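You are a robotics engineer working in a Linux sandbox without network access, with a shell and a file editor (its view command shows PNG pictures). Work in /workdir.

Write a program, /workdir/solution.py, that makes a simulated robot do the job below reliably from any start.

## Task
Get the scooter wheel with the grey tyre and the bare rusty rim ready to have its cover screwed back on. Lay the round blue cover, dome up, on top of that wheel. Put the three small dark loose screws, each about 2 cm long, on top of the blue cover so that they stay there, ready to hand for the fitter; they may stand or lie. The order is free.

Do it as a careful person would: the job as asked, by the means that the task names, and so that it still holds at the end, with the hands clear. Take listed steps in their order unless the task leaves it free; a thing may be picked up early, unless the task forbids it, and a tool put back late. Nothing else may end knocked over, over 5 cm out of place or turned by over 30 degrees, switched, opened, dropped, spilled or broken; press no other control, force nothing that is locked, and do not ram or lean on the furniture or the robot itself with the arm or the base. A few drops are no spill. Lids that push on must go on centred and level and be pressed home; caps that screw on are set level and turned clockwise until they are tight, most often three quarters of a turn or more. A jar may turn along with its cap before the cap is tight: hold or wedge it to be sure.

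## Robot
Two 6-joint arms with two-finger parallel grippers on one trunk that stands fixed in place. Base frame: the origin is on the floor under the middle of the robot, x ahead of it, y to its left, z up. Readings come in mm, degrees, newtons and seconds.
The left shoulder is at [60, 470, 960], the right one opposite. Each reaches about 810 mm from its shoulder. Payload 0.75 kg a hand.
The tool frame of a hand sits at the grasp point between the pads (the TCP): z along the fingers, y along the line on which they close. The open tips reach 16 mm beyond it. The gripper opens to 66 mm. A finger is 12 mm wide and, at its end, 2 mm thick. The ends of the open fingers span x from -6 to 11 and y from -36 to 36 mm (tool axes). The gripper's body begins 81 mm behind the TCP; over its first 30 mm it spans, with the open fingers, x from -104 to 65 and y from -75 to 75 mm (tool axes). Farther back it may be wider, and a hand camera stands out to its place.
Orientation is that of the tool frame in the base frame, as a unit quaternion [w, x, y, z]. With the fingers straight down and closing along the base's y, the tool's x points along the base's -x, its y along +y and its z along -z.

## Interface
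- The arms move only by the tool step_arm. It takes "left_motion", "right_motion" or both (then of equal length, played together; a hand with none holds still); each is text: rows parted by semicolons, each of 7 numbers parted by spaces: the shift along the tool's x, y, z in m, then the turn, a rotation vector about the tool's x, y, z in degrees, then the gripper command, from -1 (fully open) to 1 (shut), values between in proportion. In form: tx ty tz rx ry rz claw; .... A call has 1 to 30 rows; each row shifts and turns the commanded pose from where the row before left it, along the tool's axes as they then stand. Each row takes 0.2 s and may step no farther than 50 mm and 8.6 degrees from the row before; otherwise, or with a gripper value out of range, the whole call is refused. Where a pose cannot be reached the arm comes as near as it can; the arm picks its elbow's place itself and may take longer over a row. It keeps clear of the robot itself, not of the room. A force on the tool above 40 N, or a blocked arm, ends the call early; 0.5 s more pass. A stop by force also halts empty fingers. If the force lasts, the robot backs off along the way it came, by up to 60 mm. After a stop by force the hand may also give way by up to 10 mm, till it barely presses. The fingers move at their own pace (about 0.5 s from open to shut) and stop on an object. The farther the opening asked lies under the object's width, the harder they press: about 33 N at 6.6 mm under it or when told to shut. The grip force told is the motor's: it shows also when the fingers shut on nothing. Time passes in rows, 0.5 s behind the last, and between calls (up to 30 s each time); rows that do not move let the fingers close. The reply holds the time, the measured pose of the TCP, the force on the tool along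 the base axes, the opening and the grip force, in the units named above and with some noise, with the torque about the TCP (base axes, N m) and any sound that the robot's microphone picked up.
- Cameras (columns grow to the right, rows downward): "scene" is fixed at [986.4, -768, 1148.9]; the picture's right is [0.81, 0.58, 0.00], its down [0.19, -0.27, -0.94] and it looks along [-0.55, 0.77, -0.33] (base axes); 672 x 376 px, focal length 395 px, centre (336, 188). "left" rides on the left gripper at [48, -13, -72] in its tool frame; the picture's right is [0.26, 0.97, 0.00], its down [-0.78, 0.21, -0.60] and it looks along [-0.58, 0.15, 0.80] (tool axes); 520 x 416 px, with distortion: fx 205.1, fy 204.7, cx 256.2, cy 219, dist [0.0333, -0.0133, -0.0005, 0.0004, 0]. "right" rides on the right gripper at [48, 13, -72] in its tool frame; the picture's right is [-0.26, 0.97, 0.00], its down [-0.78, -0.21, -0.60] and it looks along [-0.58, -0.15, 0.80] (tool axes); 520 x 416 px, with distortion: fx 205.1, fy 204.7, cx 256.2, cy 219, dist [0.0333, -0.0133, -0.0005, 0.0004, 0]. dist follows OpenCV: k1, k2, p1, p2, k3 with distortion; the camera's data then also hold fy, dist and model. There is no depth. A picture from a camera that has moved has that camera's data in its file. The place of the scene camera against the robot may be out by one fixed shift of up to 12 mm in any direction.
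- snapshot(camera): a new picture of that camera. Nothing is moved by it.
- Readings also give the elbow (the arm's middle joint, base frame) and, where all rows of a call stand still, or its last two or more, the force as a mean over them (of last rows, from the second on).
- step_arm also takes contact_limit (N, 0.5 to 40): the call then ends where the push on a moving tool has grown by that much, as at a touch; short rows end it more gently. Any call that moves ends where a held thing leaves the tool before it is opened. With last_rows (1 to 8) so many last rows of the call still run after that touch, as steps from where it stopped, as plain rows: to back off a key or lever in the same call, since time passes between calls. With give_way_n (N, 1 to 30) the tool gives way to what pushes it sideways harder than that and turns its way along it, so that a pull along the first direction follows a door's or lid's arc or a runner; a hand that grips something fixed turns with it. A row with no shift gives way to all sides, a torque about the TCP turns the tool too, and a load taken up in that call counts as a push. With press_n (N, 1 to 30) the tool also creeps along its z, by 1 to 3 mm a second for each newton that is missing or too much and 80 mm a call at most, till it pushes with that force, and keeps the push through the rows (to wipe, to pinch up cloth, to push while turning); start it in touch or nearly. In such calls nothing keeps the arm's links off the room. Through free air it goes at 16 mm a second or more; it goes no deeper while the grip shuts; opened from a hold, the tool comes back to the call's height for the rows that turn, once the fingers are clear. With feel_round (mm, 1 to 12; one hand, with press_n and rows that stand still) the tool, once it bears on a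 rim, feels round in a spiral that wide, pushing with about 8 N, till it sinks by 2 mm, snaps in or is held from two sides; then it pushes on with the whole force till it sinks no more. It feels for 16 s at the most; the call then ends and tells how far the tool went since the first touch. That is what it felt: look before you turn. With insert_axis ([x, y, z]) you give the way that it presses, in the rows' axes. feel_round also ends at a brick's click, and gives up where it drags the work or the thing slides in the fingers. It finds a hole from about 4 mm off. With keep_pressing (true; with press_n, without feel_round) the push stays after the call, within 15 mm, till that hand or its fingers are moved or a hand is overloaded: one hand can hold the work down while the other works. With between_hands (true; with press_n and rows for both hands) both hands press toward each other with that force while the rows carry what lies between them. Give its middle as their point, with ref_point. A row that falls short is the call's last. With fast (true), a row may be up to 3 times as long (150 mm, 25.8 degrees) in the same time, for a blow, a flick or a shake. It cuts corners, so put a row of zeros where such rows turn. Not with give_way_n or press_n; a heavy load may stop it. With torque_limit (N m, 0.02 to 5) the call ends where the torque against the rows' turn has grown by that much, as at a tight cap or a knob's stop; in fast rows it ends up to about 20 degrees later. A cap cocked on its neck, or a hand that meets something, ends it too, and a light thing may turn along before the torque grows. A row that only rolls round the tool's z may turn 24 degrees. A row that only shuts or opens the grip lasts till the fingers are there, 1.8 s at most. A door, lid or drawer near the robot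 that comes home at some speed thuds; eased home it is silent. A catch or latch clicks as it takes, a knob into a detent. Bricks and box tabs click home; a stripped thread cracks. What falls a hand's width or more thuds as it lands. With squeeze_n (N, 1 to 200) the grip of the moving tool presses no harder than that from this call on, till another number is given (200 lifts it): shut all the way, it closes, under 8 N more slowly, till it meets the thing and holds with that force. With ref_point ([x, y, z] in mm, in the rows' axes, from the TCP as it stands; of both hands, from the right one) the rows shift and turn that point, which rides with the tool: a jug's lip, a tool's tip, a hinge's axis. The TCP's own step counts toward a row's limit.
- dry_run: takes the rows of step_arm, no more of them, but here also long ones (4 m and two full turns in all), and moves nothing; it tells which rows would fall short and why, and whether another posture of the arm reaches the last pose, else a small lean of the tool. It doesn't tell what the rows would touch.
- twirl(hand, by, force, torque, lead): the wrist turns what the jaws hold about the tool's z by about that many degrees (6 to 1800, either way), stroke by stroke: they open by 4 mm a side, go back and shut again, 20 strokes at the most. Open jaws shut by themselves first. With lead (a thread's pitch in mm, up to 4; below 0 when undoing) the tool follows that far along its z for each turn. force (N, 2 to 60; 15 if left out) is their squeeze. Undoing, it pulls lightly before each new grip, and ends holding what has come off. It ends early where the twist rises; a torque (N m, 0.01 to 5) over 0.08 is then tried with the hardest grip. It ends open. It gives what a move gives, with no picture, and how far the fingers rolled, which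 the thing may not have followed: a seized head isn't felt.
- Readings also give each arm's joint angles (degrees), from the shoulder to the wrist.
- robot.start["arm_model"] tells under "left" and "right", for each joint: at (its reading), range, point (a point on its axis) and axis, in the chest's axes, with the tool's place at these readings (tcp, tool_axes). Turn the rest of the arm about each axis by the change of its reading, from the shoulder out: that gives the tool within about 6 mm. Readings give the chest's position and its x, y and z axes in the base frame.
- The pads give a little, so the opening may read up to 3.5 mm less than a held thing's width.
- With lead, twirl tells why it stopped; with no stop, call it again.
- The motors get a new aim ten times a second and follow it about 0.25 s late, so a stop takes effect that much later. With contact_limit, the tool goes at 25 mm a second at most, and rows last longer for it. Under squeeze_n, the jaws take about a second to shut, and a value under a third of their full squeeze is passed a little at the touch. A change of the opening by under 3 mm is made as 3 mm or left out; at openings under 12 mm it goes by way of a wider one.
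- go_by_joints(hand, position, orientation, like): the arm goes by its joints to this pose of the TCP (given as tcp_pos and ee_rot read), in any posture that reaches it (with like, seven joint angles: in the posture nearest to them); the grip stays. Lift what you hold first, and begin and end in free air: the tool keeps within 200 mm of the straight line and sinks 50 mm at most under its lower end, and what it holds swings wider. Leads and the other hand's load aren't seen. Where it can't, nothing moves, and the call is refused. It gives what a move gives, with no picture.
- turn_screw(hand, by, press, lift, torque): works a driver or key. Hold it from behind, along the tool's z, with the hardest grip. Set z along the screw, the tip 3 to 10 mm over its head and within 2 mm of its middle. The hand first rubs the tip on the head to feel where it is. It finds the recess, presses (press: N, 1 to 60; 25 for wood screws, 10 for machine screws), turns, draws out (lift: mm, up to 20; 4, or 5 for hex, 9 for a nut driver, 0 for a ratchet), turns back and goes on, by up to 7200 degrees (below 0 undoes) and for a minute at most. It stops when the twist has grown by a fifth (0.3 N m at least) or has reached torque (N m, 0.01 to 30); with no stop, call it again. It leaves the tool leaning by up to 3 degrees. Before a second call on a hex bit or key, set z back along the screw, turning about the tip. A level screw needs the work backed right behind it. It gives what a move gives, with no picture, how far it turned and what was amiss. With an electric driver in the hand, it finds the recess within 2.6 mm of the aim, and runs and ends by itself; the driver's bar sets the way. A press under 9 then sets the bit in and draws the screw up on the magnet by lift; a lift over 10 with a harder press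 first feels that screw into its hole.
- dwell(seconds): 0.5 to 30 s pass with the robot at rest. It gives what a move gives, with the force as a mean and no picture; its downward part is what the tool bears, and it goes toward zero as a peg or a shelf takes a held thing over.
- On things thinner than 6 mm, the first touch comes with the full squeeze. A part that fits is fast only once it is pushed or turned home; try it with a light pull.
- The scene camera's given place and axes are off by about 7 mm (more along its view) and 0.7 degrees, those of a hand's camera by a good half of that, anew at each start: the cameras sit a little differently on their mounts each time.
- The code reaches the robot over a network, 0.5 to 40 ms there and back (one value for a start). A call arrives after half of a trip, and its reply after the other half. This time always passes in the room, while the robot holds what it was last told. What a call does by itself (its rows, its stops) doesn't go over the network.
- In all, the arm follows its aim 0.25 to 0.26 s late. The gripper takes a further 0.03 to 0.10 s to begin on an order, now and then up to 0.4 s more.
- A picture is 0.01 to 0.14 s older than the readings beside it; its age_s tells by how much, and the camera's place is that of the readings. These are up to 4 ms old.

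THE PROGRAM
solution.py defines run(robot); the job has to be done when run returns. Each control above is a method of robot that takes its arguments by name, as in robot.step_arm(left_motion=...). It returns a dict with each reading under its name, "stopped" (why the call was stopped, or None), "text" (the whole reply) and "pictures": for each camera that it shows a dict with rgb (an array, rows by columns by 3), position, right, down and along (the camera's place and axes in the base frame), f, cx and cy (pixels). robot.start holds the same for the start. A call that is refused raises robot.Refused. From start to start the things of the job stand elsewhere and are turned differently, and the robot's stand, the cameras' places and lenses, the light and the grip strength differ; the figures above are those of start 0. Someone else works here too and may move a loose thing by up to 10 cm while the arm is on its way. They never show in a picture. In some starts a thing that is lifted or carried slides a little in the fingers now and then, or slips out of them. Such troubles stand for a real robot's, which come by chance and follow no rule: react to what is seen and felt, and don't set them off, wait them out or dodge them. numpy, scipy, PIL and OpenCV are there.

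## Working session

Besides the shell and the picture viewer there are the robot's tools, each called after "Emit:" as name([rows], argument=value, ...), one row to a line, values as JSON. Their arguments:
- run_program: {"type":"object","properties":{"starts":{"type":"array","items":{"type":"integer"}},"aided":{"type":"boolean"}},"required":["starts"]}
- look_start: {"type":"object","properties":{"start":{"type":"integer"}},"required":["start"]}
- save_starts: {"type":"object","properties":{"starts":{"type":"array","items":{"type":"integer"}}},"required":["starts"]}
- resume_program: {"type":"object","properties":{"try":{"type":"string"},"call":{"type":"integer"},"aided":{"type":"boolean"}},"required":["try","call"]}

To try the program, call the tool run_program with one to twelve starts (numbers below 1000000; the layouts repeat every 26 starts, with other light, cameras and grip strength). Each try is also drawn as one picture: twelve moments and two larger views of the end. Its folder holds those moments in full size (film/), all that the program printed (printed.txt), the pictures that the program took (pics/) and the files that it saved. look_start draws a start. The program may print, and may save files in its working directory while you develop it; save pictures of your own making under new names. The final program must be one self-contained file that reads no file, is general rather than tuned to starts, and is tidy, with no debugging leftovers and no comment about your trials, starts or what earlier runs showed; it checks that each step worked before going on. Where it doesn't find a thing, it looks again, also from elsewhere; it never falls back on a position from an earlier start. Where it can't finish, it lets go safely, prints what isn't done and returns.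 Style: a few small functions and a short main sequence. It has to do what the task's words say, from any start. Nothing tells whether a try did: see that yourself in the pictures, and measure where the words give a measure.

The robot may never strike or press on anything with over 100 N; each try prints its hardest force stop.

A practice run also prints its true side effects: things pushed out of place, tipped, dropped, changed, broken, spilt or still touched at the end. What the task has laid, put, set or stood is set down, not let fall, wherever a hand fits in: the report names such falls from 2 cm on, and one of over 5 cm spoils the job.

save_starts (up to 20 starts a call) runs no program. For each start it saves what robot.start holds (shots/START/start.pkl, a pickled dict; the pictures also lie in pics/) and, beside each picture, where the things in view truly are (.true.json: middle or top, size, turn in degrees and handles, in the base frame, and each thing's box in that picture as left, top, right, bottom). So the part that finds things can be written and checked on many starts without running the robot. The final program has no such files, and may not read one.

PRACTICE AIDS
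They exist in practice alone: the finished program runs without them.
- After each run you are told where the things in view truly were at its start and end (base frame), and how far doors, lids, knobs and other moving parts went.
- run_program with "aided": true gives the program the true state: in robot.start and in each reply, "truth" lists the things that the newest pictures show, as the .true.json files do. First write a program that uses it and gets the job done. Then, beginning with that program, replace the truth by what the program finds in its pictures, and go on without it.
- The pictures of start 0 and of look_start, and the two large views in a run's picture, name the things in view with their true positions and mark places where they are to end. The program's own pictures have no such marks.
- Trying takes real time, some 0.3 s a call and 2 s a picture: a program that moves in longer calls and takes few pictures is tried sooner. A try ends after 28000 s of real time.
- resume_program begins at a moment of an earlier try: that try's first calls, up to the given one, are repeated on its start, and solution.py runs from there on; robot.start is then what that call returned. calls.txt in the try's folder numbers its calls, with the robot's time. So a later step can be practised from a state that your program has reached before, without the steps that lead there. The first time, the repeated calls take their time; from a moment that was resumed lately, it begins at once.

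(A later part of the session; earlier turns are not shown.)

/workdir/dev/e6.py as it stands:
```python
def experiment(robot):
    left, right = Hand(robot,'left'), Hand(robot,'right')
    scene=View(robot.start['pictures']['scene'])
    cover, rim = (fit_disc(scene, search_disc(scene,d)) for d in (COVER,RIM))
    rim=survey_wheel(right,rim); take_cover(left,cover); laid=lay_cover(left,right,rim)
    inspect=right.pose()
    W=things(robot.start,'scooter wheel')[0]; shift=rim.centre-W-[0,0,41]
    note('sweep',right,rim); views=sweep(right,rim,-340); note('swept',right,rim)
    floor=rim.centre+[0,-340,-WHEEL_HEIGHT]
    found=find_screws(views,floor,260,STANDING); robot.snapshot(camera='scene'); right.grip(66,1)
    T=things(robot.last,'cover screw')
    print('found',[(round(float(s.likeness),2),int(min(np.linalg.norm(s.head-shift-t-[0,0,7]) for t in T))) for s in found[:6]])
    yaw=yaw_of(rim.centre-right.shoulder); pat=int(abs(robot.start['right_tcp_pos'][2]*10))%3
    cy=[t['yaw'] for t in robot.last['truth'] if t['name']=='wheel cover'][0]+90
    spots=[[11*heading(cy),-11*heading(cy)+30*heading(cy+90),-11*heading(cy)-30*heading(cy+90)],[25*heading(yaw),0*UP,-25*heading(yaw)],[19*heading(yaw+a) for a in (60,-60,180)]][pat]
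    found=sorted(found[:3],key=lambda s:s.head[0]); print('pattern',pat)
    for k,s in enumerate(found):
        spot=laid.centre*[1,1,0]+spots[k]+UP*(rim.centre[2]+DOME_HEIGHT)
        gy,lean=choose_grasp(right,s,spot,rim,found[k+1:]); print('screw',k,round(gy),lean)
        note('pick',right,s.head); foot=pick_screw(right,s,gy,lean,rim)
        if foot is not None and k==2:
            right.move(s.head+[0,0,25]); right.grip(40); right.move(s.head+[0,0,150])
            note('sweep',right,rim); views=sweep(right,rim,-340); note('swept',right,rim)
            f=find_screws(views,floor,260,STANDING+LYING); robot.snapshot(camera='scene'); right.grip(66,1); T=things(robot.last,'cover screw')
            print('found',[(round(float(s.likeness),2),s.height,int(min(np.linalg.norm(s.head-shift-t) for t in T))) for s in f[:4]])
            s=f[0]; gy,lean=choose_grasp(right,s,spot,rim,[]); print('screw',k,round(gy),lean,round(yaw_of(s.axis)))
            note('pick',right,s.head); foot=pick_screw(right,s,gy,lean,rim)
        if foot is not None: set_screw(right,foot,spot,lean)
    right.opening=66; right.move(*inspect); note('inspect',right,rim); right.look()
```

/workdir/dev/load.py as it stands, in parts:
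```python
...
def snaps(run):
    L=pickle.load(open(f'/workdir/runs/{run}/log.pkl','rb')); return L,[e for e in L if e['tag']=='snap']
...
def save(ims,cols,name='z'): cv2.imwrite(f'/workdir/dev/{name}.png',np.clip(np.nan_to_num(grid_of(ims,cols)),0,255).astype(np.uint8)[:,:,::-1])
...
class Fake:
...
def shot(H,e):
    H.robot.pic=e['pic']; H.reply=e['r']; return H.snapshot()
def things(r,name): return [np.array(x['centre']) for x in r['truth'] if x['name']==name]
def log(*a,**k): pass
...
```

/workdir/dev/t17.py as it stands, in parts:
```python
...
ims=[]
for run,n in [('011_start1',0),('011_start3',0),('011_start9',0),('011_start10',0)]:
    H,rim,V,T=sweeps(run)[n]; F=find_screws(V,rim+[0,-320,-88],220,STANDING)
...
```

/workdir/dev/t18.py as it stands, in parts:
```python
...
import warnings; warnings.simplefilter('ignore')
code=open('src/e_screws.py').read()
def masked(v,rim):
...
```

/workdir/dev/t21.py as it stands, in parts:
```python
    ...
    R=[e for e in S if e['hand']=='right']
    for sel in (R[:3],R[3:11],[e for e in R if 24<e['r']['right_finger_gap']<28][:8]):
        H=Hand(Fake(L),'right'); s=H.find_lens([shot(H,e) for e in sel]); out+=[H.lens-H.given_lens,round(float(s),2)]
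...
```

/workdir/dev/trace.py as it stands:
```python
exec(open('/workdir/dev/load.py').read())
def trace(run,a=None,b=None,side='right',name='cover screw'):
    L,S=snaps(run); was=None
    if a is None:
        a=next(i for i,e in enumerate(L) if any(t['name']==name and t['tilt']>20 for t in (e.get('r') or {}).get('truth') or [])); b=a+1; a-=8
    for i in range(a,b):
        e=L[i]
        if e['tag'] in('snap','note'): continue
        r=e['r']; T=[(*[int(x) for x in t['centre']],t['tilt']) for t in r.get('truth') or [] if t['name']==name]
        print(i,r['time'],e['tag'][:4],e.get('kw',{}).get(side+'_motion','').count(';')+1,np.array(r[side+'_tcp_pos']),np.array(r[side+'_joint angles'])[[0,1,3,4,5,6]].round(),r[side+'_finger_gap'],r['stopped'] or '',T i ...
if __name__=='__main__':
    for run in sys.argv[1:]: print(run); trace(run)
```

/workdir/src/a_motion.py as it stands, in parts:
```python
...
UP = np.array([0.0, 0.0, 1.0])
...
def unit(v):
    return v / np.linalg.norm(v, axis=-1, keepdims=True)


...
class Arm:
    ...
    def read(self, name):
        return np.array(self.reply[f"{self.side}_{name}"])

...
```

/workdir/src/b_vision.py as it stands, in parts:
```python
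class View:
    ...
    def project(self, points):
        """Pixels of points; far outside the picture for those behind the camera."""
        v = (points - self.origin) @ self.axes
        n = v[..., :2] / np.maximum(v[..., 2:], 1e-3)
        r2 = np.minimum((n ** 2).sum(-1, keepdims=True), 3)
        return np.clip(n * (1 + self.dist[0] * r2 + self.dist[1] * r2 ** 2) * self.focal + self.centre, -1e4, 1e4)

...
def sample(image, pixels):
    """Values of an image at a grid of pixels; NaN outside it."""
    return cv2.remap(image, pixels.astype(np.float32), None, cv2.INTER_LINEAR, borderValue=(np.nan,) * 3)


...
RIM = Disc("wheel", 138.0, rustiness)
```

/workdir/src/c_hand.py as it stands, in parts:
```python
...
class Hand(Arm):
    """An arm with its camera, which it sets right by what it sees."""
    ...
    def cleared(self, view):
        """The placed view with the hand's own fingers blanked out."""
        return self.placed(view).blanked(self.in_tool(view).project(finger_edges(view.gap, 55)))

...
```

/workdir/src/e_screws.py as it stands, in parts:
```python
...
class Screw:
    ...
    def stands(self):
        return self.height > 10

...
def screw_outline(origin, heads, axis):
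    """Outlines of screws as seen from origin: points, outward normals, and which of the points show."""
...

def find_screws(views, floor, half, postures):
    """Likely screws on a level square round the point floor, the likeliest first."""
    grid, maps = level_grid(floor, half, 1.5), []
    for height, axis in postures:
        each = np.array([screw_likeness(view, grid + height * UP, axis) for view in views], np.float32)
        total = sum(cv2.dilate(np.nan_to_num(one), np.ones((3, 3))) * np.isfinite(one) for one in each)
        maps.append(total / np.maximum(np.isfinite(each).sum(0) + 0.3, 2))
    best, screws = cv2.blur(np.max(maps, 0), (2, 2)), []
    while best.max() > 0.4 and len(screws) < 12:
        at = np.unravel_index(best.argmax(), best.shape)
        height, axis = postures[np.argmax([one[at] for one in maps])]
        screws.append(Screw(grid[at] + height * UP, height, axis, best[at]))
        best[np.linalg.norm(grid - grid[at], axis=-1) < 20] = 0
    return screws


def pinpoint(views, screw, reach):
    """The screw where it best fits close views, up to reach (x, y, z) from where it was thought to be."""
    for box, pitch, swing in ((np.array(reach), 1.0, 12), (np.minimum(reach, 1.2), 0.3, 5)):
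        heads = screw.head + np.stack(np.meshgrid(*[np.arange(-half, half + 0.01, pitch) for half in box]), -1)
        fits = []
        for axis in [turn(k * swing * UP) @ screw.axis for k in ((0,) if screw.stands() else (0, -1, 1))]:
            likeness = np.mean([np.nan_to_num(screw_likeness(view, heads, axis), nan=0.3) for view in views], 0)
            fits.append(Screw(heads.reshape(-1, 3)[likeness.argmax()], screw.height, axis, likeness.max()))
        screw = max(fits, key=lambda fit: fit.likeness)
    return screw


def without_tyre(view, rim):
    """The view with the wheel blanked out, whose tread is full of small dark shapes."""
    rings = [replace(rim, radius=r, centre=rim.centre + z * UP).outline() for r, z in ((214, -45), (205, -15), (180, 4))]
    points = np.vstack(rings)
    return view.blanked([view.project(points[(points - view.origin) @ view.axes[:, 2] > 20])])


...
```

Emit:
run_program(starts=[1,6,9], aided=true)

```text
start 1: the program ran to its end; ended at 325 s after 232 calls; force stops 0; side effects: none; picture: runs/013_start1/film.png
truly, at the start (base frame, mm): wheel cover middle [600.0, 290.0, 901.0], turned -90.0 degrees; scooter wheel middle [570.0, -20.0, 767.0], turned -90.0 degrees; cover screw middle [584.0, -294.0, 730.0], turned -3.0 degrees; cover screw middle [469.0, -266.0, 730.0], turned 34.0 degrees; cover screw middle [692.0, -338.0, 730.0], turned -160.0 degrees; spark plug middle [741.0, 601.0, 926.0], turned -90.0 degrees; old engine middle [786.0, 794.0, 852.0], turned -90.0 degrees
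truly, at the end (base frame, mm): wheel cover middle [567.0, -19.0, 817.0], turned -68.0 degrees; scooter wheel middle [570.0, -20.0, 767.0], turned -90.0 degrees; cover screw middle [550.0, -37.0, 830.0], turned -68.0 degrees; grease tin middle [600.0, 290.0, 809.0], turned -90.0 degrees; clutch cover middle [556.0, -617.0, 740.0], turned -90.0 degrees; spark plug middle [741.0, 601.0, 926.0], turned -90.0 degrees
truly, parts that move: wheel axle turns from 0 (shut) to 360 (open) degrees: 0 at the start, 0 to 0 on the way, 0 at the end
right [ 0.9  0.9 -3.8] [-0.   0.3  0.  -1.1 -0.5 -2.8] [574.1 -22.4 810.4] 0.74 [90, 75, 90]
left [-0.4  2.1  5.4] [-0.   0.  -0.   4.7  1.  -1.6] [590.1 267.9 893.8] 0.85 [84, 98]
left [-0.4  2.1  5.4] [-0.  -0.   1.5  4.7  0.4 -0.5] [593.1 280.  883. ] 0.7 [88, 89, 65]
gap 4.3 | [600, 290, 902] tilt 2
lifted 5.6 | [599, 288, 919] tilt 6
carried 5.6 0.72 | [590, -12, 908] tilt 6
held [-0.4  1.7  2.7] 17.6 5.6 | [581, -24, 882] tilt 18
held [-0.7 -0.5 -0.6] 18.4 5.6 | [581, -27, 861] tilt 18
laid [ 1.9  2.9 -4. ] 0.53 0.92 | [567, -19, 817] tilt 0
on cover [(56, 51, 53)]
on cover [(85, 22, 7), (78, 59, 42)]
loose [(92, 'S', 5), (90, 'S', 5), (86, 'S', 4), (76, 'S', 138)]
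 grasp 26 8
  hover 90 1.0 [-1.7  0.3] | [469, -266, 730] tilt 0
  hover 45 1.0 [-0.4  0.3] | [469, -266, 730] tilt 0
  bench -1.42 | [469, -266, 730] tilt 0
  align 0.97 [ 1.  -0.6 -8.2] | [469, -266, 730] tilt 0
  align 0.98 [-1.3  0.2 -0.3] | [469, -266, 730] tilt 0
  grip 10.5 | [469, -265, 730] tilt 2
  down True [ 1.9  3.5 -1.9] 10.5 [552.  -19.4 828.4] | [550, -12, 836] tilt 41
  left | [547, -15, 831] tilt 81
on cover [(170, -20, 4), (48, 52, 52)]
on cover [(217, -23, 5), (88, 22, 7), (96, 59, 42)]
loose [(89, 'S', 5), (87, 'S', 4), (77, 'S', 140), (64, 'S', 82)]
 grasp 28 8
  hover 90 1.0 [-0.7  0. ] | [584, -294, 730] tilt 0
  hover 45 0.99 [-0.7 -0.3] | [584, -294, 730] tilt 0
  bench -1.62 | [584, -294, 730] tilt 0
  align 0.97 [ 1.3 -1.1 -8.2] | [584, -294, 730] tilt 0
  align 0.99 [-1.3 -0.1 -0.1] | [584, -294, 730] tilt 0
  grip 10.5 | [585, -294, 730] tilt 2
  down True [ 0.5  2.1 -3.8] 10.5 [582.   12.6 828.4] | [578, 18, 834] tilt 42
  left | [577, 18, 830] tilt 76
on cover [(180, -20, 4), (187, 10, 37), (53, 52, 53)]
on cover [(218, -23, 5), (81, 23, 8), (196, 8, 38), (72, 59, 43)]
loose [(85, 'S', 4), (70, 'S', 79), (70, 'S', 140), (63, 'S', 38)]
 grasp 12 32
  hover 90 0.99 [-2.  -1.7] | [692, -338, 730] tilt 0
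  hover 45 1.0 [0. 0.] | [692, -338, 730] tilt 0
  bench -0.32 | [692, -338, 730] tilt 0
  align 0.56 [-0.4 -2.2 -9.2] | [692, -338, 730] tilt 0
  align 0.66 [ 1.4  2.9 -1.6] | [692, -338, 730] tilt 0
  grip 9.9 | [692, -339, 730] tilt 3
  down True [-0.2  4.4 -3.7] 10.2 [554.  -43.4 828.4] | [556, -31, 837] tilt 15
  left | [550, -37, 830] tilt 84
on cover [(178, -18, -19), (193, -20, 4), (181, 10, 37), (46, 52, 53)]
on cover [(224, -21, -18), (231, -23, 5), (87, 22, 7), (195, 8, 38), (79, 59, 42)]

start 6: the program ran to its end; ended at 384 s after 265 calls; force stops 0; side effects: none; picture: runs/013_start6/film.png
truly, at the start (base frame, mm): wheel cover middle [600.0, 340.0, 901.0], turned -90.0 degrees; scooter wheel middle [570.0, 30.0, 767.0], turned -90.0 degrees; cover screw middle [575.0, -220.0, 730.0], turned -23.0 degrees; cover screw middle [486.0, -211.0, 730.0], turned 69.0 degrees; cover screw middle [613.0, -287.0, 730.0], turned 160.0 degrees; spark plug middle [741.0, 651.0, 926.0], turned -90.0 degrees; old engine middle [786.0, 844.0, 852.0], turned -90.0 degrees
truly, at the end (base frame, mm): wheel cover middle [568.0, 33.0, 817.0], turned -65.0 degrees; scooter wheel middle [570.0, 30.0, 767.0], turned -90.0 degrees; cover screw middle [548.0, 56.0, 830.0], turned -36.0 degrees; cover screw middle [585.0, 74.0, 830.0], turned -29.0 degrees; cover screw middle [549.0, 29.0, 831.0], turned 148.0 degrees; grease tin middle [600.0, 340.0, 809.0], turned -90.0 degrees; clutch cover middle [556.0, -567.0, 740.0], turned -90.0 degrees; spark plug middle [741.0, 651.0, 926.0], turned -90.0 degrees
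truly, parts that move: wheel axle turns from 0 (shut) to 360 (open) degrees: 0 at the start, 0 to 0 on the way, 0 at the end
85, 56]
gap 4.8 | [600, 339, 901] tilt 1
lifted 5.8 | [598, 337, 928] tilt 5
carried 6.4 0.75 | [593, 25, 913] tilt 9
held [0.  0.9 3.6] 17.7 6.4 | [581, 26, 883] tilt 18
held [-0.2 -0.7 -0.4] 18.1 6.4 | [581, 24, 862] tilt 18
laid [ 2.   2.8 -3.6] 0.48 0.87 | [568, 33, 817] tilt 0
on cover [(77, 50, 54)]
on cover [(39, 22, 9), (86, 58, 44)]
loose [(91, 'S', 12), (89, 'S', 14), (88, 'S', 10), (63, 'S', 165)]
 grasp 30 8
  hover 90 1.0 [-1.4  0.7] | [486, -211, 730] tilt 0
  hover 45 0.52 [-3.  -1.3] | [547, -246, 725] tilt 79
loose [(89, 'S', 10), (89, 'S', 14), (80, 'S', 8), (62, 'S', 125)]
 grasp 17 8
  hover 90 1.0 [ 0.3 -2.7] | [613, -287, 730] tilt 0
  hover 45 0.99 [-1.3  0. ] | [613, -287, 730] tilt 0
  bench -5.83 | [613, -287, 730] tilt 0
  align 0.9 [-3.1 -0.9 -7.6] | [613, -287, 730] tilt 0
  align 0.98 [-0.2 -0.3 -1.4] | [613, -287, 730] tilt 0
  grip 9.0 | [612, -288, 730] tilt 9
  down True [ 2.   1.3 -3.7] 9.0 [561.5  20.6 825.4] | [552, 29, 836] tilt 42
  left | [550, 28, 831] tilt 81
on cover [(149, -17, -4), (23, 50, 55)]
on cover [(205, -22, -4), (34, 22, 10), (107, 57, 44)]
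loose [(89, 'S', 13), (81, 'S', 8), (63, 'S', 165), (63, 'S', 126)]
 grasp 55 8
  hover 90 0.99 [-2.7 -1. ] | [575, -220, 730] tilt 0
  hover 45 0.97 [-1.6 -0.3] | [575, -220, 730] tilt 0
  bench -4.98 | [575, -220, 730] tilt 0
  align 0.72 [ 6.5  0.2 -8.9] | [575, -220, 730] tilt 0
  align 0.58 [-10.2   0.2   0.8] | [575, -220, 730] tilt 0
  align 0.72 [-0.3 -0.5  0.5] | [575, -220, 730] tilt 0
  grip 10.6 | [573, -218, 730] tilt 1
  down True [-1.5  0.9 -3.7] 10.6 [561.5  44.6 825.4] | [549, 55, 835] tilt 41
  left | [548, 56, 830] tilt 76
on cover [(148, -18, -3), (179, -20, 24), (38, 51, 54)]
on cover [(202, -23, -3), (43, 21, 9), (216, -24, 23), (115, 58, 44)]
loose [(79, 'S', 8), (63, 'S', 165), (61, 'S', 75), (61, 'S', 190)]
loose [(92, 'L', 6), (72, 'L', 198), (69, 'L', 226), (68, 'L', 210)]
 grasp 144 8
  hover 90 0.99 [-3.7 -3.3] | [547, -246, 725] tilt 79
  hover 45 0.99 [-1.  0.] | [547, -246, 725] tilt 79
  bench -5.07 | [547, -246, 725] tilt 79
  align 0.88 [-3.2 -2.   0.1] | [547, -246, 725] tilt 79
  align 0.93 [ 1.1 -0.4 -0.6] | [547, -246, 725] tilt 79
  grip 10.2 | [547, -248, 726] tilt 77
  down True [2.2 3.5 3. ] 10.2 [591.5  56.6 825.4] | [581, 68, 836] tilt 38
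  left | [585, 74, 830] tilt 84
on cover [(158, -18, -3), (157, -20, 24), (103, 21, 47), (48, 51, 54)]
on cover [(211, -22, -3), (34, 22, 8), (216, -24, 23), (125, 17, 45), (97, 57, 44)]

start 9: the program ran to its end; ended at 1324 s after 713 calls; force stops 9, the hardest at 58 N; side effects: gear shaft tipped; gear shaft was pushed out of place; picture: runs/013_start9/film.png
truly, at the start (base frame, mm): wheel cover middle [500.0, 240.0, 901.0], turned -90.0 degrees; scooter wheel middle [470.0, -70.0, 767.0], turned -90.0 degrees; cover screw middle [490.0, -378.0, 730.0], turned -66.0 degrees; cover screw middle [407.0, -314.0, 730.0], turned 104.0 degrees; cover screw middle [521.0, -410.0, 730.0], turned 11.0 degrees; spark plug middle [641.0, 551.0, 926.0], turned -90.0 degrees; old engine middle [686.0, 744.0, 852.0], turned -90.0 degrees
truly, at the end (base frame, mm): wheel cover middle [468.0, -67.0, 817.0], turned -78.0 degrees; scooter wheel middle [470.0, -70.0, 767.0], turned -90.0 degrees; cover screw middle [449.0, -61.0, 831.0], turned -38.0 degrees; cover screw middle [459.0, -25.0, 829.0], turned 98.0 degrees; cover screw middle [521.0, -410.0, 730.0], turned 11.0 degrees; spark plug middle [641.0, 551.0, 926.0], turned -90.0 degrees; grease tin middle [500.0, 240.0, 809.0], turned -90.0 degrees; clutch cover middle [455.0, -672.0, 740.0], turned -104.0 degrees
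truly, parts that move: wheel axle turns from 0 (shut) to 360 (open) degrees: 0 at the start, 0 to 0 on the way, 0 at the end
N']
   !! 720 1252.2 None ['stops so far: 8, the hardest at 58 N']
loose [(62, 'S', 12), (62, 'S', 154), (57, 'S', 275), (56, 'S', 142)]
loose [(67, 'L', 200), (63, 'L', 147), (62, 'S', 12), (62, 'L', 140)]
 grasp 17 4
   !! 723 1284.7 None ['stops so far: 8, the hardest at 58 N']
   !! 724 1286.5 None ['stops so far: 8, the hardest at 58 N']
  hover 90 0.7 [ 15.  -11.7] | [521, -410, 730] tilt 0
   !! 726 1288.3 None ['stops so far: 8, the hardest at 58 N']
  hover 45 0.71 [ 0.7 -4. ] | [521, -410, 730] tilt 0
   !! 728 1290.4 stopped in row 8 (right hand): the force on the tool passed its limit at 40 N (the readings are from after the stop); the commanded pose is now the measured one ['stops so far: 9, the hardest at 58 N', 'stopped in row 8 (right hand): the force on the tool passed its limit at 40 N (the readings are from after the stop); the commanded pose is now the measured one']
   !! 729 1294.3 None ['stops so far: 9, the hardest at 58 N']
   !! 730 1295.7 None ['stops so far: 9, the hardest at 58 N']
   !! 731 1297.0 None ['stops so far: 9, the hardest at 58 N']
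   !! 732 1298.3 None ['stops so far: 9, the hardest at 58 N']
   !! 733 1299.3 None ['stops so far: 9, the hardest at 58 N']
  bench 32.86 | [521, -410, 730] tilt 0
  align 0.6 [29.1 27.8 -1.6] | [521, -410, 730] tilt 0
   !! 735 1301.9 None ['stops so far: 9, the hardest at 58 N']
   !! 736 1303.4 None ['stops so far: 9, the hardest at 58 N']
   !! 737 1305.0 None ['stops so far: 9, the hardest at 58 N']
   !! 738 1305.9 None ['stops so far: 9, the hardest at 58 N']
   !! 739 1306.8 None ['stops so far: 9, the hardest at 58 N']
   !! 740 1307.8 None ['stops so far: 9, the hardest at 58 N']
   !! 741 1308.7 None ['stops so far: 9, the hardest at 58 N']
   !! 742 1309.6 None ['stops so far: 9, the hardest at 58 N']
   !! 743 1311.2 None ['stops so far: 9, the hardest at 58 N']
   !! 744 1312.3 None ['stops so far: 9, the hardest at 58 N']
   !! 745 1313.5 None ['stops so far: 9, the hardest at 58 N']
   !! 746 1314.6 None ['stops so far: 9, the hardest at 58 N']
   !! 747 1315.7 None ['stops so far: 9, the hardest at 58 N']
  align 0.48 [ 4.8 -2.4  2.7] | [521, -410, 730] tilt 0
   !! 749 1318.3 None ['stops so far: 9, the hardest at 58 N']
   !! 750 1319.2 None ['stops so far: 9, the hardest at 58 N']
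   !! 751 1320.0 None ['stops so far: 9, the hardest at 58 N']
   !! 752 1322.3 None ['stops so far: 9, the hardest at 58 N']
   !! 753 1324.1 None ['stops so far: 9, the hardest at 58 N']
```

```bash
cd /workdir; grep -v "stops so far: [0-9]*, the hardest at [0-9]* N'\]$" runs/013_start9/printed.txt | cut -c1-170 | sed -n 10,100p; sed -i "s/odd=\[l for l in r\['text'\].split('\\\\n') if any/odd=[l[:90] for l in r['text'].split('\\\\n') if 'so far' not in l and l!=r['stopped'] and any/" dev/spy.py; grep odd= dev/spy.py
```

```text
on cover [(75, 61, 40)]
on cover [(71, 67, 30)]
loose [(92, 'S', 11), (91, 'S', 8), (72, 'S', 10), (62, 'S', 118)]
 grasp 13 4
  hover 90 1.0 [-0.7 -2. ] | [490, -378, 730] tilt 0
  hover 45 1.0 [-1.   0.3] | [490, -378, 730] tilt 0
  bench -1.47 | [490, -378, 730] tilt 0
  align 0.65 [ 9.9 -2.2 -8.7] | [490, -378, 730] tilt 0
  align 0.66 [ 5.1 -1.7 -0.4] | [490, -378, 730] tilt 0
  align 0.44 [ 3.  -2.1  0.1] | [490, -378, 730] tilt 0
loose [(92, 'S', 9), (82, 'S', 10), (73, 'S', 10), (66, 'S', 141)]
 grasp 45 8
  hover 90 1.0 [-3.6  0.3] | [407, -314, 730] tilt 0
  hover 45 0.45 [-6.7  2.7] | [327, -293, 725] tilt 79
loose [(82, 'S', 10), (70, 'S', 10), (70, 'S', 10), (69, 'S', 153)]
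 grasp 13 4
  hover 90 1.0 [-1.  -0.6] | [490, -378, 730] tilt 0
  hover 45 0.99 [-0.7 -0.3] | [490, -378, 730] tilt 0
  bench -1.56 | [490, -378, 730] tilt 0
  align 0.64 [-0.2  1.4 -7.9] | [490, -378, 730] tilt 0
  align 0.57 [ 2.3 -0.6 -0.1] | [490, -378, 730] tilt 0
  align 0.56 [ 2.2 -0.7 -0.8] | [490, -378, 730] tilt 0
  grip 10.4 | [490, -376, 730] tilt 0
  down True [ 1.4  1.9 -3.8] 10.4 [447.4 -54.  825.4] | [451, -60, 835] tilt 45
  left | [450, -61, 831] tilt 81
on cover [(194, -18, 6), (63, 62, 40)]
on cover [(238, -21, 6), (59, 67, 30)]
loose [(71, 'S', 10), (70, 'S', 17), (64, 'S', 118), (63, 'S', 161)]
loose [(82, 'L', 12), (73, 'L', 167), (72, 'L', 12), (68, 'L', 160)]
 grasp -7 20
  hover 90 1.0 [-1.7 -0.8] | [327, -293, 725] tilt 79
  hover 45 1.0 [-0.7 -1. ] | [327, -293, 725] tilt 79
   !! 233 315.4 stopped in row 4 (right hand): the force on the tool passed its limit at 46 N (the readings are from after the stop); the commanded pose is now the measur
  bench 0.91 | [327, -293, 725] tilt 79
  align 1.0 [ 2.1 -3.2 -1. ] | [327, -293, 725] tilt 79
  grip 8.7 | [327, -284, 726] tilt 83
  down True [ 0.6  0.4 -5.1] 8.6 [461.4 -24.  825.4] | [460, -30, 831] tilt 65
  left | [459, -26, 829] tilt 78
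on cover [(198, -18, 6), (77, 61, 41), (157, -3, 44)]
on cover [(216, -21, 7), (43, 67, 30), (162, -7, 43)]
loose [(75, 'S', 10), (65, 'S', 119), (63, 'S', 174), (61, 'S', 141)]
loose [(75, 'S', 10), (73, 'L', 166), (69, 'L', 182), (69, 'L', 64)]
loose [(77, 'S', 11), (65, 'S', 119), (63, 'S', 174), (61, 'S', 161)]
loose [(77, 'S', 11), (73, 'L', 166), (69, 'L', 182), (69, 'L', 199)]
 grasp 8 4
  hover 90 0.86 [-3.  0.] | [521, -410, 730] tilt 0
  hover 45 0.72 [-11.7  -1.6] | [521, -410, 730] tilt 0
  bench -1.6 | [521, -410, 730] tilt 0
  align 0.62 [-5.2  4.1 -7.6] | [521, -410, 730] tilt 0
  align 0.55 [ 6.  -3.4 -0.9] | [521, -410, 730] tilt 0
  align 0.59 [-5.3  2.7  0.4] | [521, -410, 730] tilt 0
  align 0.55 [ 3.4 -2.9 -0.4] | [521, -410, 730] tilt 0
  align 0.54 [-1.1  2.1  0.5] | [521, -410, 730] tilt 0
loose [(64, 'S', 139), (64, 'S', 118), (62, 'S', 278), (62, 'S', 165)]
loose [(73, 'L', 168), (70, 'L', 182), (68, 'L', 118), (67, 'L', 199)]
loose [(64, 'S', 118), (63, 'S', 11), (62, 'S', 278), (62, 'S', 165)]
loose [(73, 'L', 168), (70, 'L', 182), (68, 'L', 118), (67, 'L', 199)]
 grasp 33 24
  hover 90 0.74 [-3.8 -2.7] | [521, -410, 730] tilt 0
  hover 45 0.67 [4.4 6.7] | [521, -410, 730] tilt 0
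loose [(64, 'S', 277), (63, 'S', 164), (62, 'S', 119), (60, 'S', 17)]
loose [(78, 'L', 178), (67, 'L', 118), (67, 'L', 147), (65, 'L', 199)]
loose [(64, 'S', 277), (63, 'S', 164), (62, 'S', 119), (61, 'S', 10)]
loose [(78, 'L', 178), (67, 'L', 118), (67, 'L', 178), (67, 'L', 147)]
 grasp 63 20
  hover 90 0.95 [ 9.6 11.8] | [521, -410, 730] tilt 0
  hover 45 0.87 [10.6  6.3] | [521, -410, 730] tilt 0
   !! 417 684.8 stopped in row 11 (right hand): the force on the tool passed its limit at 40 N (the readings are from after the stop); the commanded pose is now the measu
  bench 34.6 | [521, -410, 730] tilt 0
  align 0.76 [24.4 25.  -8.6] | [521, -410, 730] tilt 0
  align 0.69 [-3.9  6.4  6.3] | [521, -410, 730] tilt 0
  align 0.49 [-1.3  7.3  6. ] | [521, -410, 730] tilt 0
loose [(62, 'S', 118), (58, 'S', 157), (58, 'S', 12), (56, 'S', 278)]
loose [(69, 'L', 198), (65, 'L', 118), (65, 'L', 167), (64, 'L', 13)]
loose [(63, 'S', 12), (62, 'S', 119), (58, 'S', 157), (57, 'S', 175)]
loose [(71, 'L', 180), (69, 'L', 198), (66, 'L', 202), (65, 'L', 118)]
 grasp 3 12
  hover 90 0.85 [10.7 11. ] | [521, -410, 730] tilt 0
   !! 492 821.4 stopped in row 4 (right hand): the force on the tool passed its limit at 40 N (the readings are from after the stop); the commanded pose is now the measur
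  hover 45 0.79 [-1.6  0.3] | [521, -410, 730] tilt 0
   !! 494 823.7 stopped in row 9 (right hand): the force on the tool passed its limit at 40 N (the readings are from after the stop); the commanded pose is now the measur
   !! 495 827.1 stopped in row 15 (right hand): the force on the tool passed its limit at 40 N (the readings are from after the stop); the commanded pose is now the measu
  bench 76.11 | [521, -410, 730] tilt 0
  align 0.79 [36.5 14.8 -7.8] | [521, -410, 730] tilt 0
  align 0.81 [ 4.5  6.1 -1.2] | [521, -410, 730] tilt 0
  align 0.81 [ 3.3  1.1 -0.6] | [521, -410, 730] tilt 0
  align 0.81 [1.6 0.8 0.4] | [521, -410, 730] tilt 0
  grip 0.0 | [521, -410, 730] tilt 0
loose [(63, 'S', 117), (63, 'S', 16), (61, 'S', 144), (58, 'S', 277)]
loose [(70, 'L', 199), (67, 'L', 124), (63, 'S', 16), (62, 'L', 274)]
loose [(63, 'S', 117), (61, 'S', 10), (58, 'S', 277), (58, 'S', 152)]
                odd=[l[:90] for l in r['text'].split('\n') if 'so far' not in l and l!=r['stopped'] and any(w in l for w in ('reach','sound','stop','slip','left the','heard'))]
```

View /workdir/runs/013_start9/film.png

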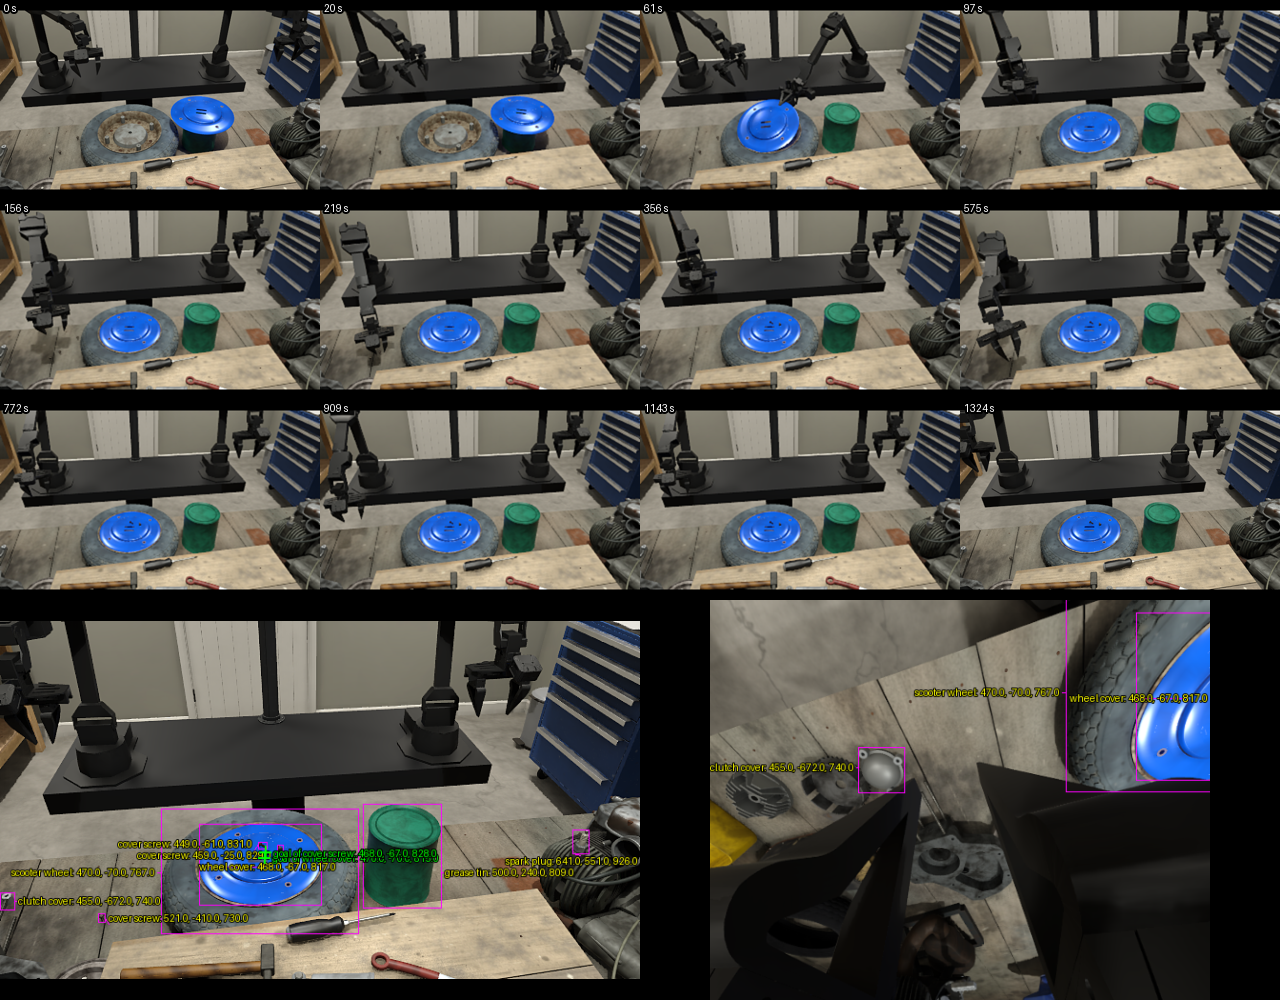

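```bash
cd /workdir; cat > dev/close.py <<'E'
exec(open('/workdir/dev/load.py').read())
run=sys.argv[1]; L,S=snaps(run); sel=eval(sys.argv[2]); ims=[]
low=[(i,e) for i,e in enumerate(S) if e['hand']=='right' and e['r']['right_tcp_pos'][2]<845 and e['r']['right_finger_gap']<40]
print(len(low))
for k in sel:
    i,e=low[k]; im=e['pic']['rgb'][70:270,150:370].astype(np.float32); im=(255*(im/255)**.6); im=np.clip(cv2.resize(im,None,fx=1.4,fy=1.4,interpolation=cv2.INTER_CUBIC),0,255).astype(np.uint8)
    cv2.putText(im,f"{k} z{int(e['r']['right_tcp_pos'][2])}",(4,16),0,.55,(255,255,0),1); ims.append(im)
save(ims,6)
E
python dev/close.py 013_start9 "range(30)"; python - <<'E'
exec(open('/workdir/dev/trace.py').read().split("if __name__")[0]); trace('013_start9',228,238)
L,S=snaps('013_start9'); print(L[233]['r']['text'][:900])
E
```

```text
51
228 308.7 step 8 [ 334.4 -289.9  750.2] [ 43.  22. 136. -66.  18. 116.] 30.0  [(450, -61, 831, 81), (327, -293, 725, 79), (521, -410, 730, 0)]
229 310.1 step 4 [ 335.4 -289.5  746.7] [ 43.  23. 136. -68.  18. 119.] 30.0  
230 311.4 step 4 [ 335.5 -289.5  742.8] [ 43.  24. 136. -70.  18. 121.] 30.0  
231 312.8 step 4 [ 335.6 -289.4  738.9] [ 43.  25. 136. -72.  18. 123.] 30.0  
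232 314.1 step 4 [ 336.2 -288.8  738.5] [ 43.  25. 136. -74.  18. 126.] 31.5  
233 315.4 step 4 [ 336.  -289.   738.6] [ 44.  25. 136. -75.  18. 127.] 30.7 stopped in row 4 (right hand): the force on the tool passed its limit at 46 N (the readings are from after the stop); the commanded pose is now the measured one 
234 316.4 step 2 [ 338.8 -286.7  739.8] [ 44.  25. 136. -76.  18. 128.] 30.0  
236 318.4 step 6 [ 339.1 -286.2  739.9] [ 44.  25. 136. -75.  18. 127.] 8.7  [(450, -61, 831, 81), (327, -284, 726, 83), (521, -410, 730, 0)]
237 320.5 step 8 [ 342.2 -286.4  766. ] [ 43.  20. 135. -59.  20. 108.] 8.7  [(450, -61, 831, 81), (331, -284, 752, 83), (521, -410, 730, 0)]
time: 315.4
left_tcp_pos: [363.3, 461.5, 1089.2]
left_ee_rot: [0.021, -0.015, 0.999, -0.023]
left_contact_force: [-0.2, -0.9, 0.0]
left_moment: [0.0, 0.0, 0.01]
left_finger_gap: 66.0
left_grip_force: 0.1
left_joint angles: [-0.1, -12.0, 0.0, 97.7, 2.6, 91.9, 1.7]
left_elbow: [56.0, 470.0, 1265.9]
right_tcp_pos: [336.0, -289.0, 738.6]
right_ee_rot: [0.192, 0.097, 0.977, -0.007]
right_contact_force: [-3.5, -1.6, 7.2]
right_moment: [-0.02, 0.41, 0.09]
right_finger_gap: 30.7
right_grip_force: 2.5
right_joint angles: [43.5, 24.8, 0.0, 136.2, -74.9, 17.7, 126.9]
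right_elbow: [189.9, -346.0, 1206.9]
right joints allow a turn about the tool's z of: [50.0, -300.0]
chest position: [-0.2, 0.2, 960.0]
chest axes: [[1.0, 0.0001, 0.0004], [-0.0001, 1.0, -0.0001], [-0.0004, 0.0001, 1.0]]
stops so far: 1, the hardest at 46 N
stopped in row 4 (right hand): the force on the tool passed its limit at 46 N (
```

View /workdir/dev/z.png

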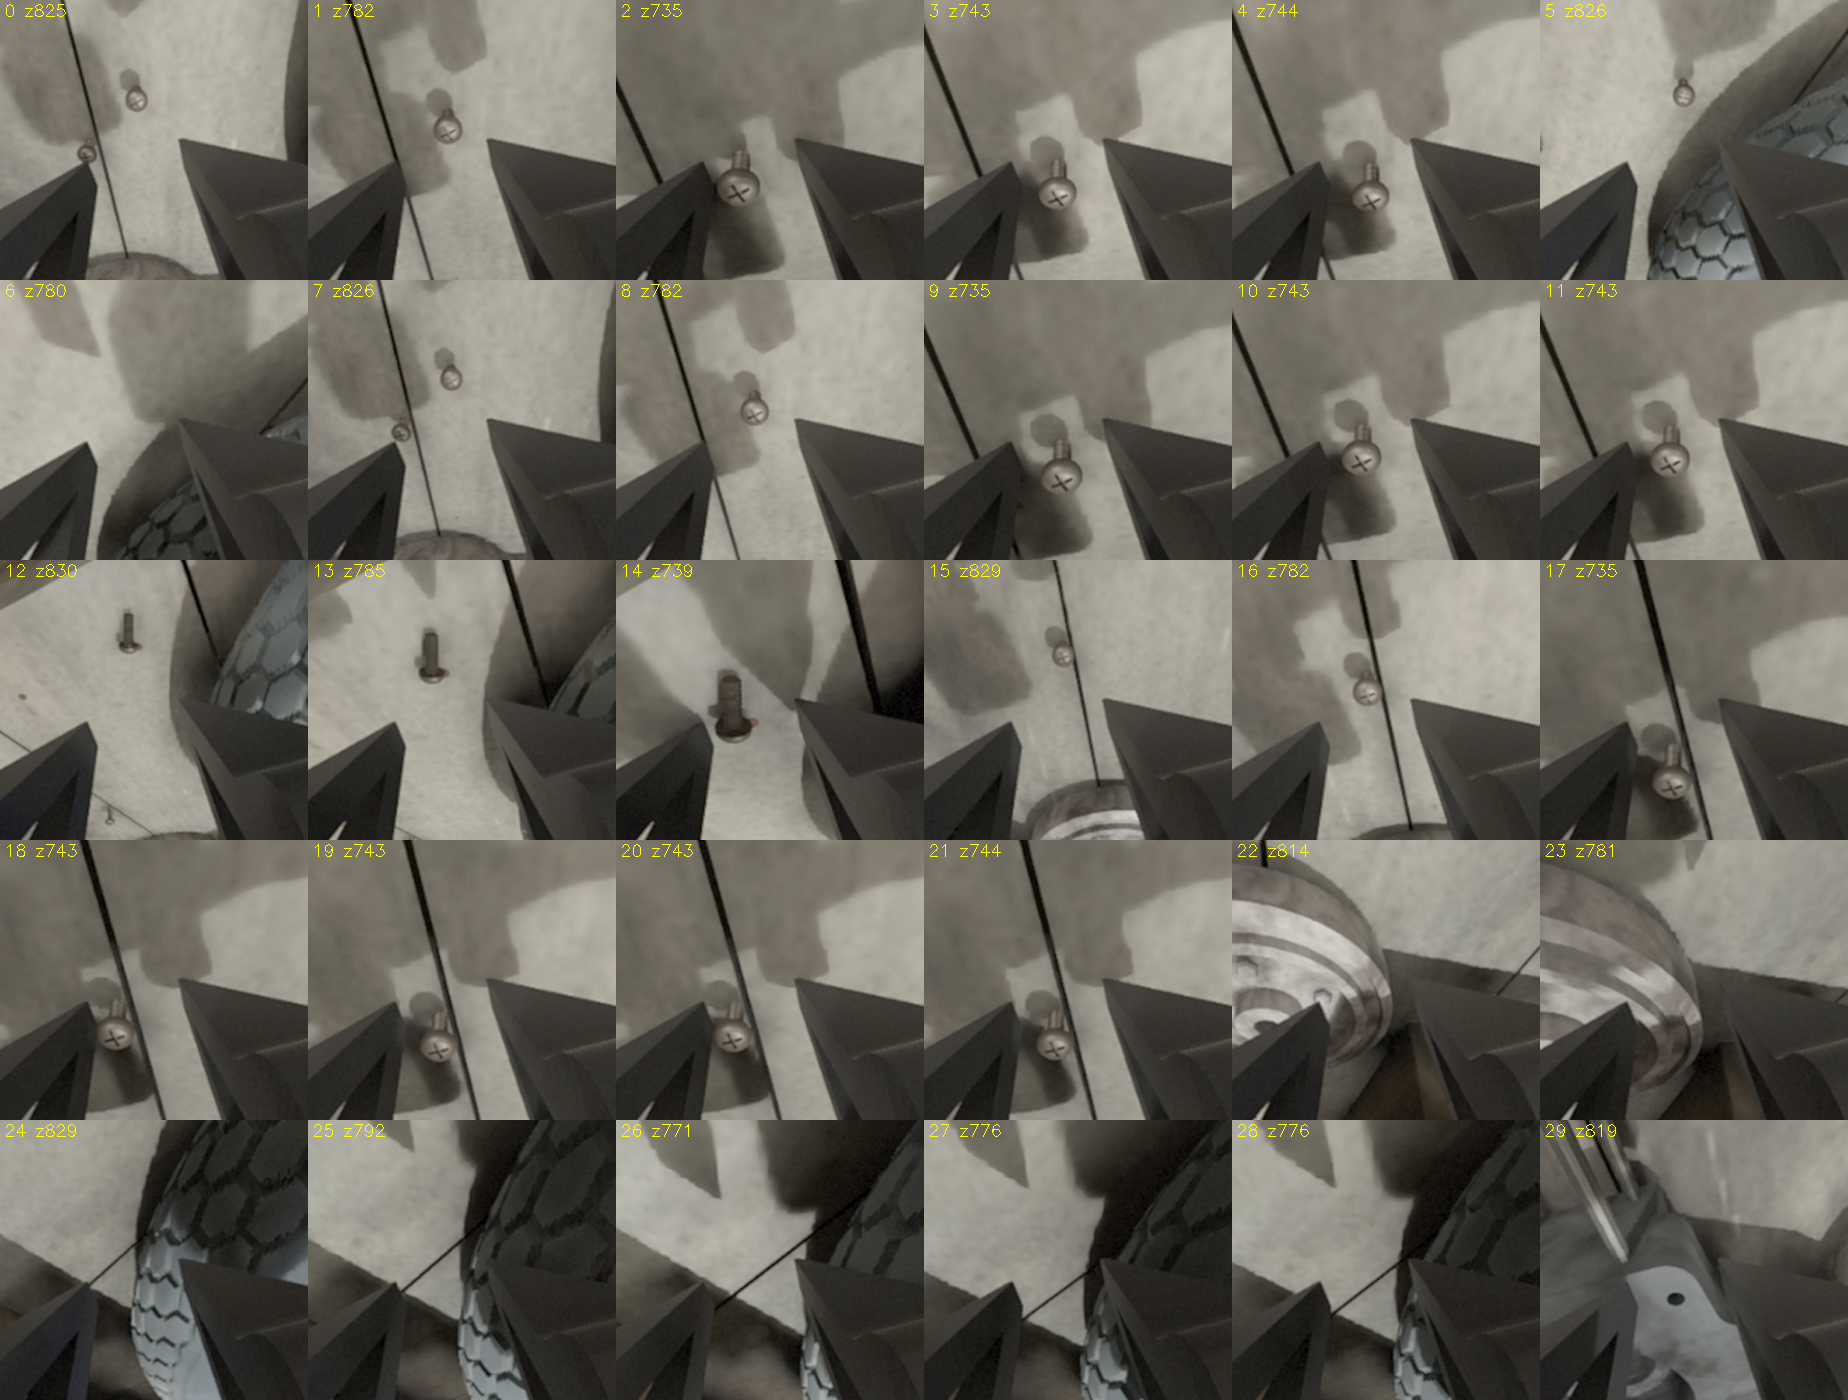

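```bash
cd /workdir; cat > dev/lk.py <<'E'
PAR=dict(eps=.03,sig=.8,rs=1.0,red=.03,w=.5,out=2.5,ins=1.2,vec=[1,-1,0])
def screw_cues(view):
    if getattr(view,'cues',None) is not None and view.cues[0]==(id(view.rgb),str(PAR)): return view.cues[1:]
    light=np.log(view.rgb+8)
    grey=cv2.GaussianBlur(light.mean(-1),(0,0),.6)
    gy,gx=np.gradient(grey)
    edges=cv2.GaussianBlur(np.dstack([gx*gx-gy*gy,2*gx*gy])/(gx*gx+gy*gy+PAR['eps']**2)[...,None],(0,0),PAR['sig'])
    red=cv2.GaussianBlur(light@np.float32(PAR['vec']),(0,0),PAR['rs'])
    view.cues=((id(view.rgb),str(PAR)),edges,red); return edges,red
def screw_likeness(view, heads, axis, parts=False):
    edges,red=screw_cues(view)
    places, likeness = heads.reshape(-1, 3), np.full(heads.shape[:-1], np.nan)
    distance = np.linalg.norm(places - view.origin, axis=1)
    visible = np.isfinite(sample(red, view.project(heads.reshape(len(heads), -1, 3)))).ravel()
    in_view = np.flatnonzero(visible & (distance < 270))
    for first in range(0, len(in_view), 5000):
        some = in_view[first:first + 5000]
        points, normals, shown = screw_outline(view.origin, places[some], axis)
        on=view.project(points); out=view.project(points+normals)-on
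        x,y=np.moveaxis(unit(out+1e-9),-1,0); e=sample(edges,on)
        shape=e[...,0]*(x*x-y*y)+e[...,1]*2*x*y
        colour=np.tanh((sample(red,on-PAR['ins']*out)-sample(red,on+PAR['out']*out))/PAR['red'])
        each=(1-PAR['w'])*shape+PAR['w']*colour
        seen = shown & np.isfinite(each)
        if parts: return shape[seen].mean(),colour[seen].mean()
        mean = np.where(seen, each, 0).sum(1) / np.maximum(seen.sum(1), 1)
        likeness.flat[some] = np.where(seen.sum(1) > 0.7 * shown.sum(1), mean, np.nan)
    return likeness
E
cat >> dev/load.py <<'E'
def sweeps(run):
    L,S=snaps(run); out=[]; W=things(L[0]['r'],'scooter wheel')[0]
    for i,e in enumerate(L):
        if e['tag']=='note' and e['what']=='sweep':
            H=Hand(Fake(L),'right'); H.lens,H.offset=e['lens'],e['offset']; j=next((j for j in range(i+1,len(L)) if L[j]['tag']=='note'),len(L))
            rim=replace(RIM,centre=e['a'][0],normal=UP); V=[H.cleared(shot(H,x)) for x in L[i:j] if x['tag']=='snap']; T={}
            for x in L[i:j+2]:
                for t in x.get('truth') or []:
                    if t['name']=='cover screw' and t['centre'][2]<800: T[tuple(t['centre'])]=t['tilt']
            out.append((H,rim,V,[(np.array(c)+rim.centre-W-[0,0,41],t) for c,t in T.items()]))
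    return out
E
cat > dev/t22.py <<'E'
exec(open('/workdir/dev/load.py').read()); exec(open('dev/lk.py').read())
import warnings; warnings.simplefilter('ignore')
code=open('src/e_screws.py').read(); exec(code[code.index('def find_screws'):code.index('def pinpoint')].replace('> 0.4','> 0.1'))
D=[]
for run,n in [('011_start1',0),('011_start2',0),('011_start3',0),('011_start8',0),('011_start10',0),('012_start4',2),('013_start1',0),('013_start6',1),('013_start9',2)]:
    H,rim,V,T=sweeps(run)[n]; D.append((run,rim,[without_tyre(v,rim) for v in V],T))
for par in eval(sys.argv[1]):
    P0=dict(PAR); PAR.update(par); print(par)
    for run,rim,V,T in D:
        F=find_screws(V,rim.centre+[-10,-330,-92],210,eval(sys.argv[2])); tr,fa=[],[]
        for s in F:
            d,t=min((np.linalg.norm((s.head-c)[:2]),t) for c,t in T)
            (tr if d<20 else fa).append(f"{s.likeness:.2f}{'S' if s.stands() else 'L'}"+('!' if d<20 and (t<20)!=s.stands() else '')+(f"{(s.head-rim.centre)[:2].round().astype(int).tolist()}" if d>=20 and len(fa)<1 else ''))
        print(' ',run[4:],len(T),'T',*tr,'F',*fa[:3])
    PAR.update(P0)
E
time python dev/t22.py "[dict(w=0),dict(w=1),dict(w=.5)]" STANDING
```

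```text
{'w': 0}
  start1 3 T 0.68S 0.62S 0.40S F 0.27S[162, -328] 0.26S 0.25S
  start2 3 T 0.68S 0.56S 0.55S F 0.28S[150, -328] 0.26S 0.23S
  start3 3 T 0.68S 0.64S 0.58S F 0.28S[194, -388] 0.26S 0.26S
  start8 3 T 0.65S 0.63S 0.53S F 0.26S[-202, -300] 0.25S 0.25S
  start10 3 T 0.64S 0.59S 0.39S F 0.29S[119, -322] 0.28S 0.26S
  start4 2 T 0.68S F 0.26S[150, -332] 0.23S 0.22S
  start1 3 T 0.67S 0.64S 0.51S F 0.28S[143, -333] 0.27S 0.26S
  start6 3 T 0.64S 0.59S 0.33S! F 0.28S[179, -394] 0.27S 0.27S
  start9 3 T 0.64S 0.48S F 0.27S[185, -372] 0.26S 0.26S
{'w': 1}
  start1 3 T 0.82S 0.80S 0.69S F 0.59S[50, -213] 0.55S 0.53S
  start2 3 T 0.82S 0.77S 0.67S F 0.57S[-220, -207] 0.52S 0.50S
  start3 3 T 0.84S 0.80S 0.78S F 0.53S[86, -198] 0.48S 0.44S
  start8 3 T 0.85S 0.83S 0.83S F 0.55S[-14, -218] 0.53S 0.53S
  start10 3 T 0.82S 0.77S 0.74S F 0.58S[-212, -206] 0.51S 0.48S
  start4 2 T 0.85S 0.56S! F 0.56S[102, -194] 0.45S 0.44S
  start1 3 T 0.82S 0.81S 0.71S F 0.61S[64, -212] 0.56S 0.55S
  start6 3 T 0.71S 0.70S 0.51S! F 0.55S[66, -210] 0.46S 0.46S
  start9 3 T 0.82S 0.74S 0.58S! F 0.68S[108, -188] 0.56S 0.51S
{'w': 0.5}
  start1 3 T 0.75S 0.66S 0.60S F 0.35S[62, -212] 0.33S 0.30S
  start2 3 T 0.75S 0.66S 0.60S F 0.34S[-220, -207] 0.29S 0.29S
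  start3 3 T 0.76S 0.71S 0.69S F 0.29S[-187, -212] 0.28S 0.28S
  start8 3 T 0.74S 0.74S 0.68S F 0.30S[-204, -208] 0.29S 0.28S
  start10 3 T 0.73S 0.66S 0.58S F 0.33S[-212, -159] 0.33S 0.30S
  start4 2 T 0.77S 0.36S! F 0.33S[102, -194] 0.28S 0.25S
  start1 3 T 0.74S 0.67S 0.67S F 0.35S[124, -180] 0.34S 0.33S
  start6 3 T 0.67S 0.65S 0.36S! F 0.33S[74, -207] 0.29S 0.28S
  start9 3 T 0.69S 0.64S 0.35S! F 0.42S[110, -189] 0.30S 0.27S
real	0m29.078s
user	0m26.914s
sys	0m3.474s
```

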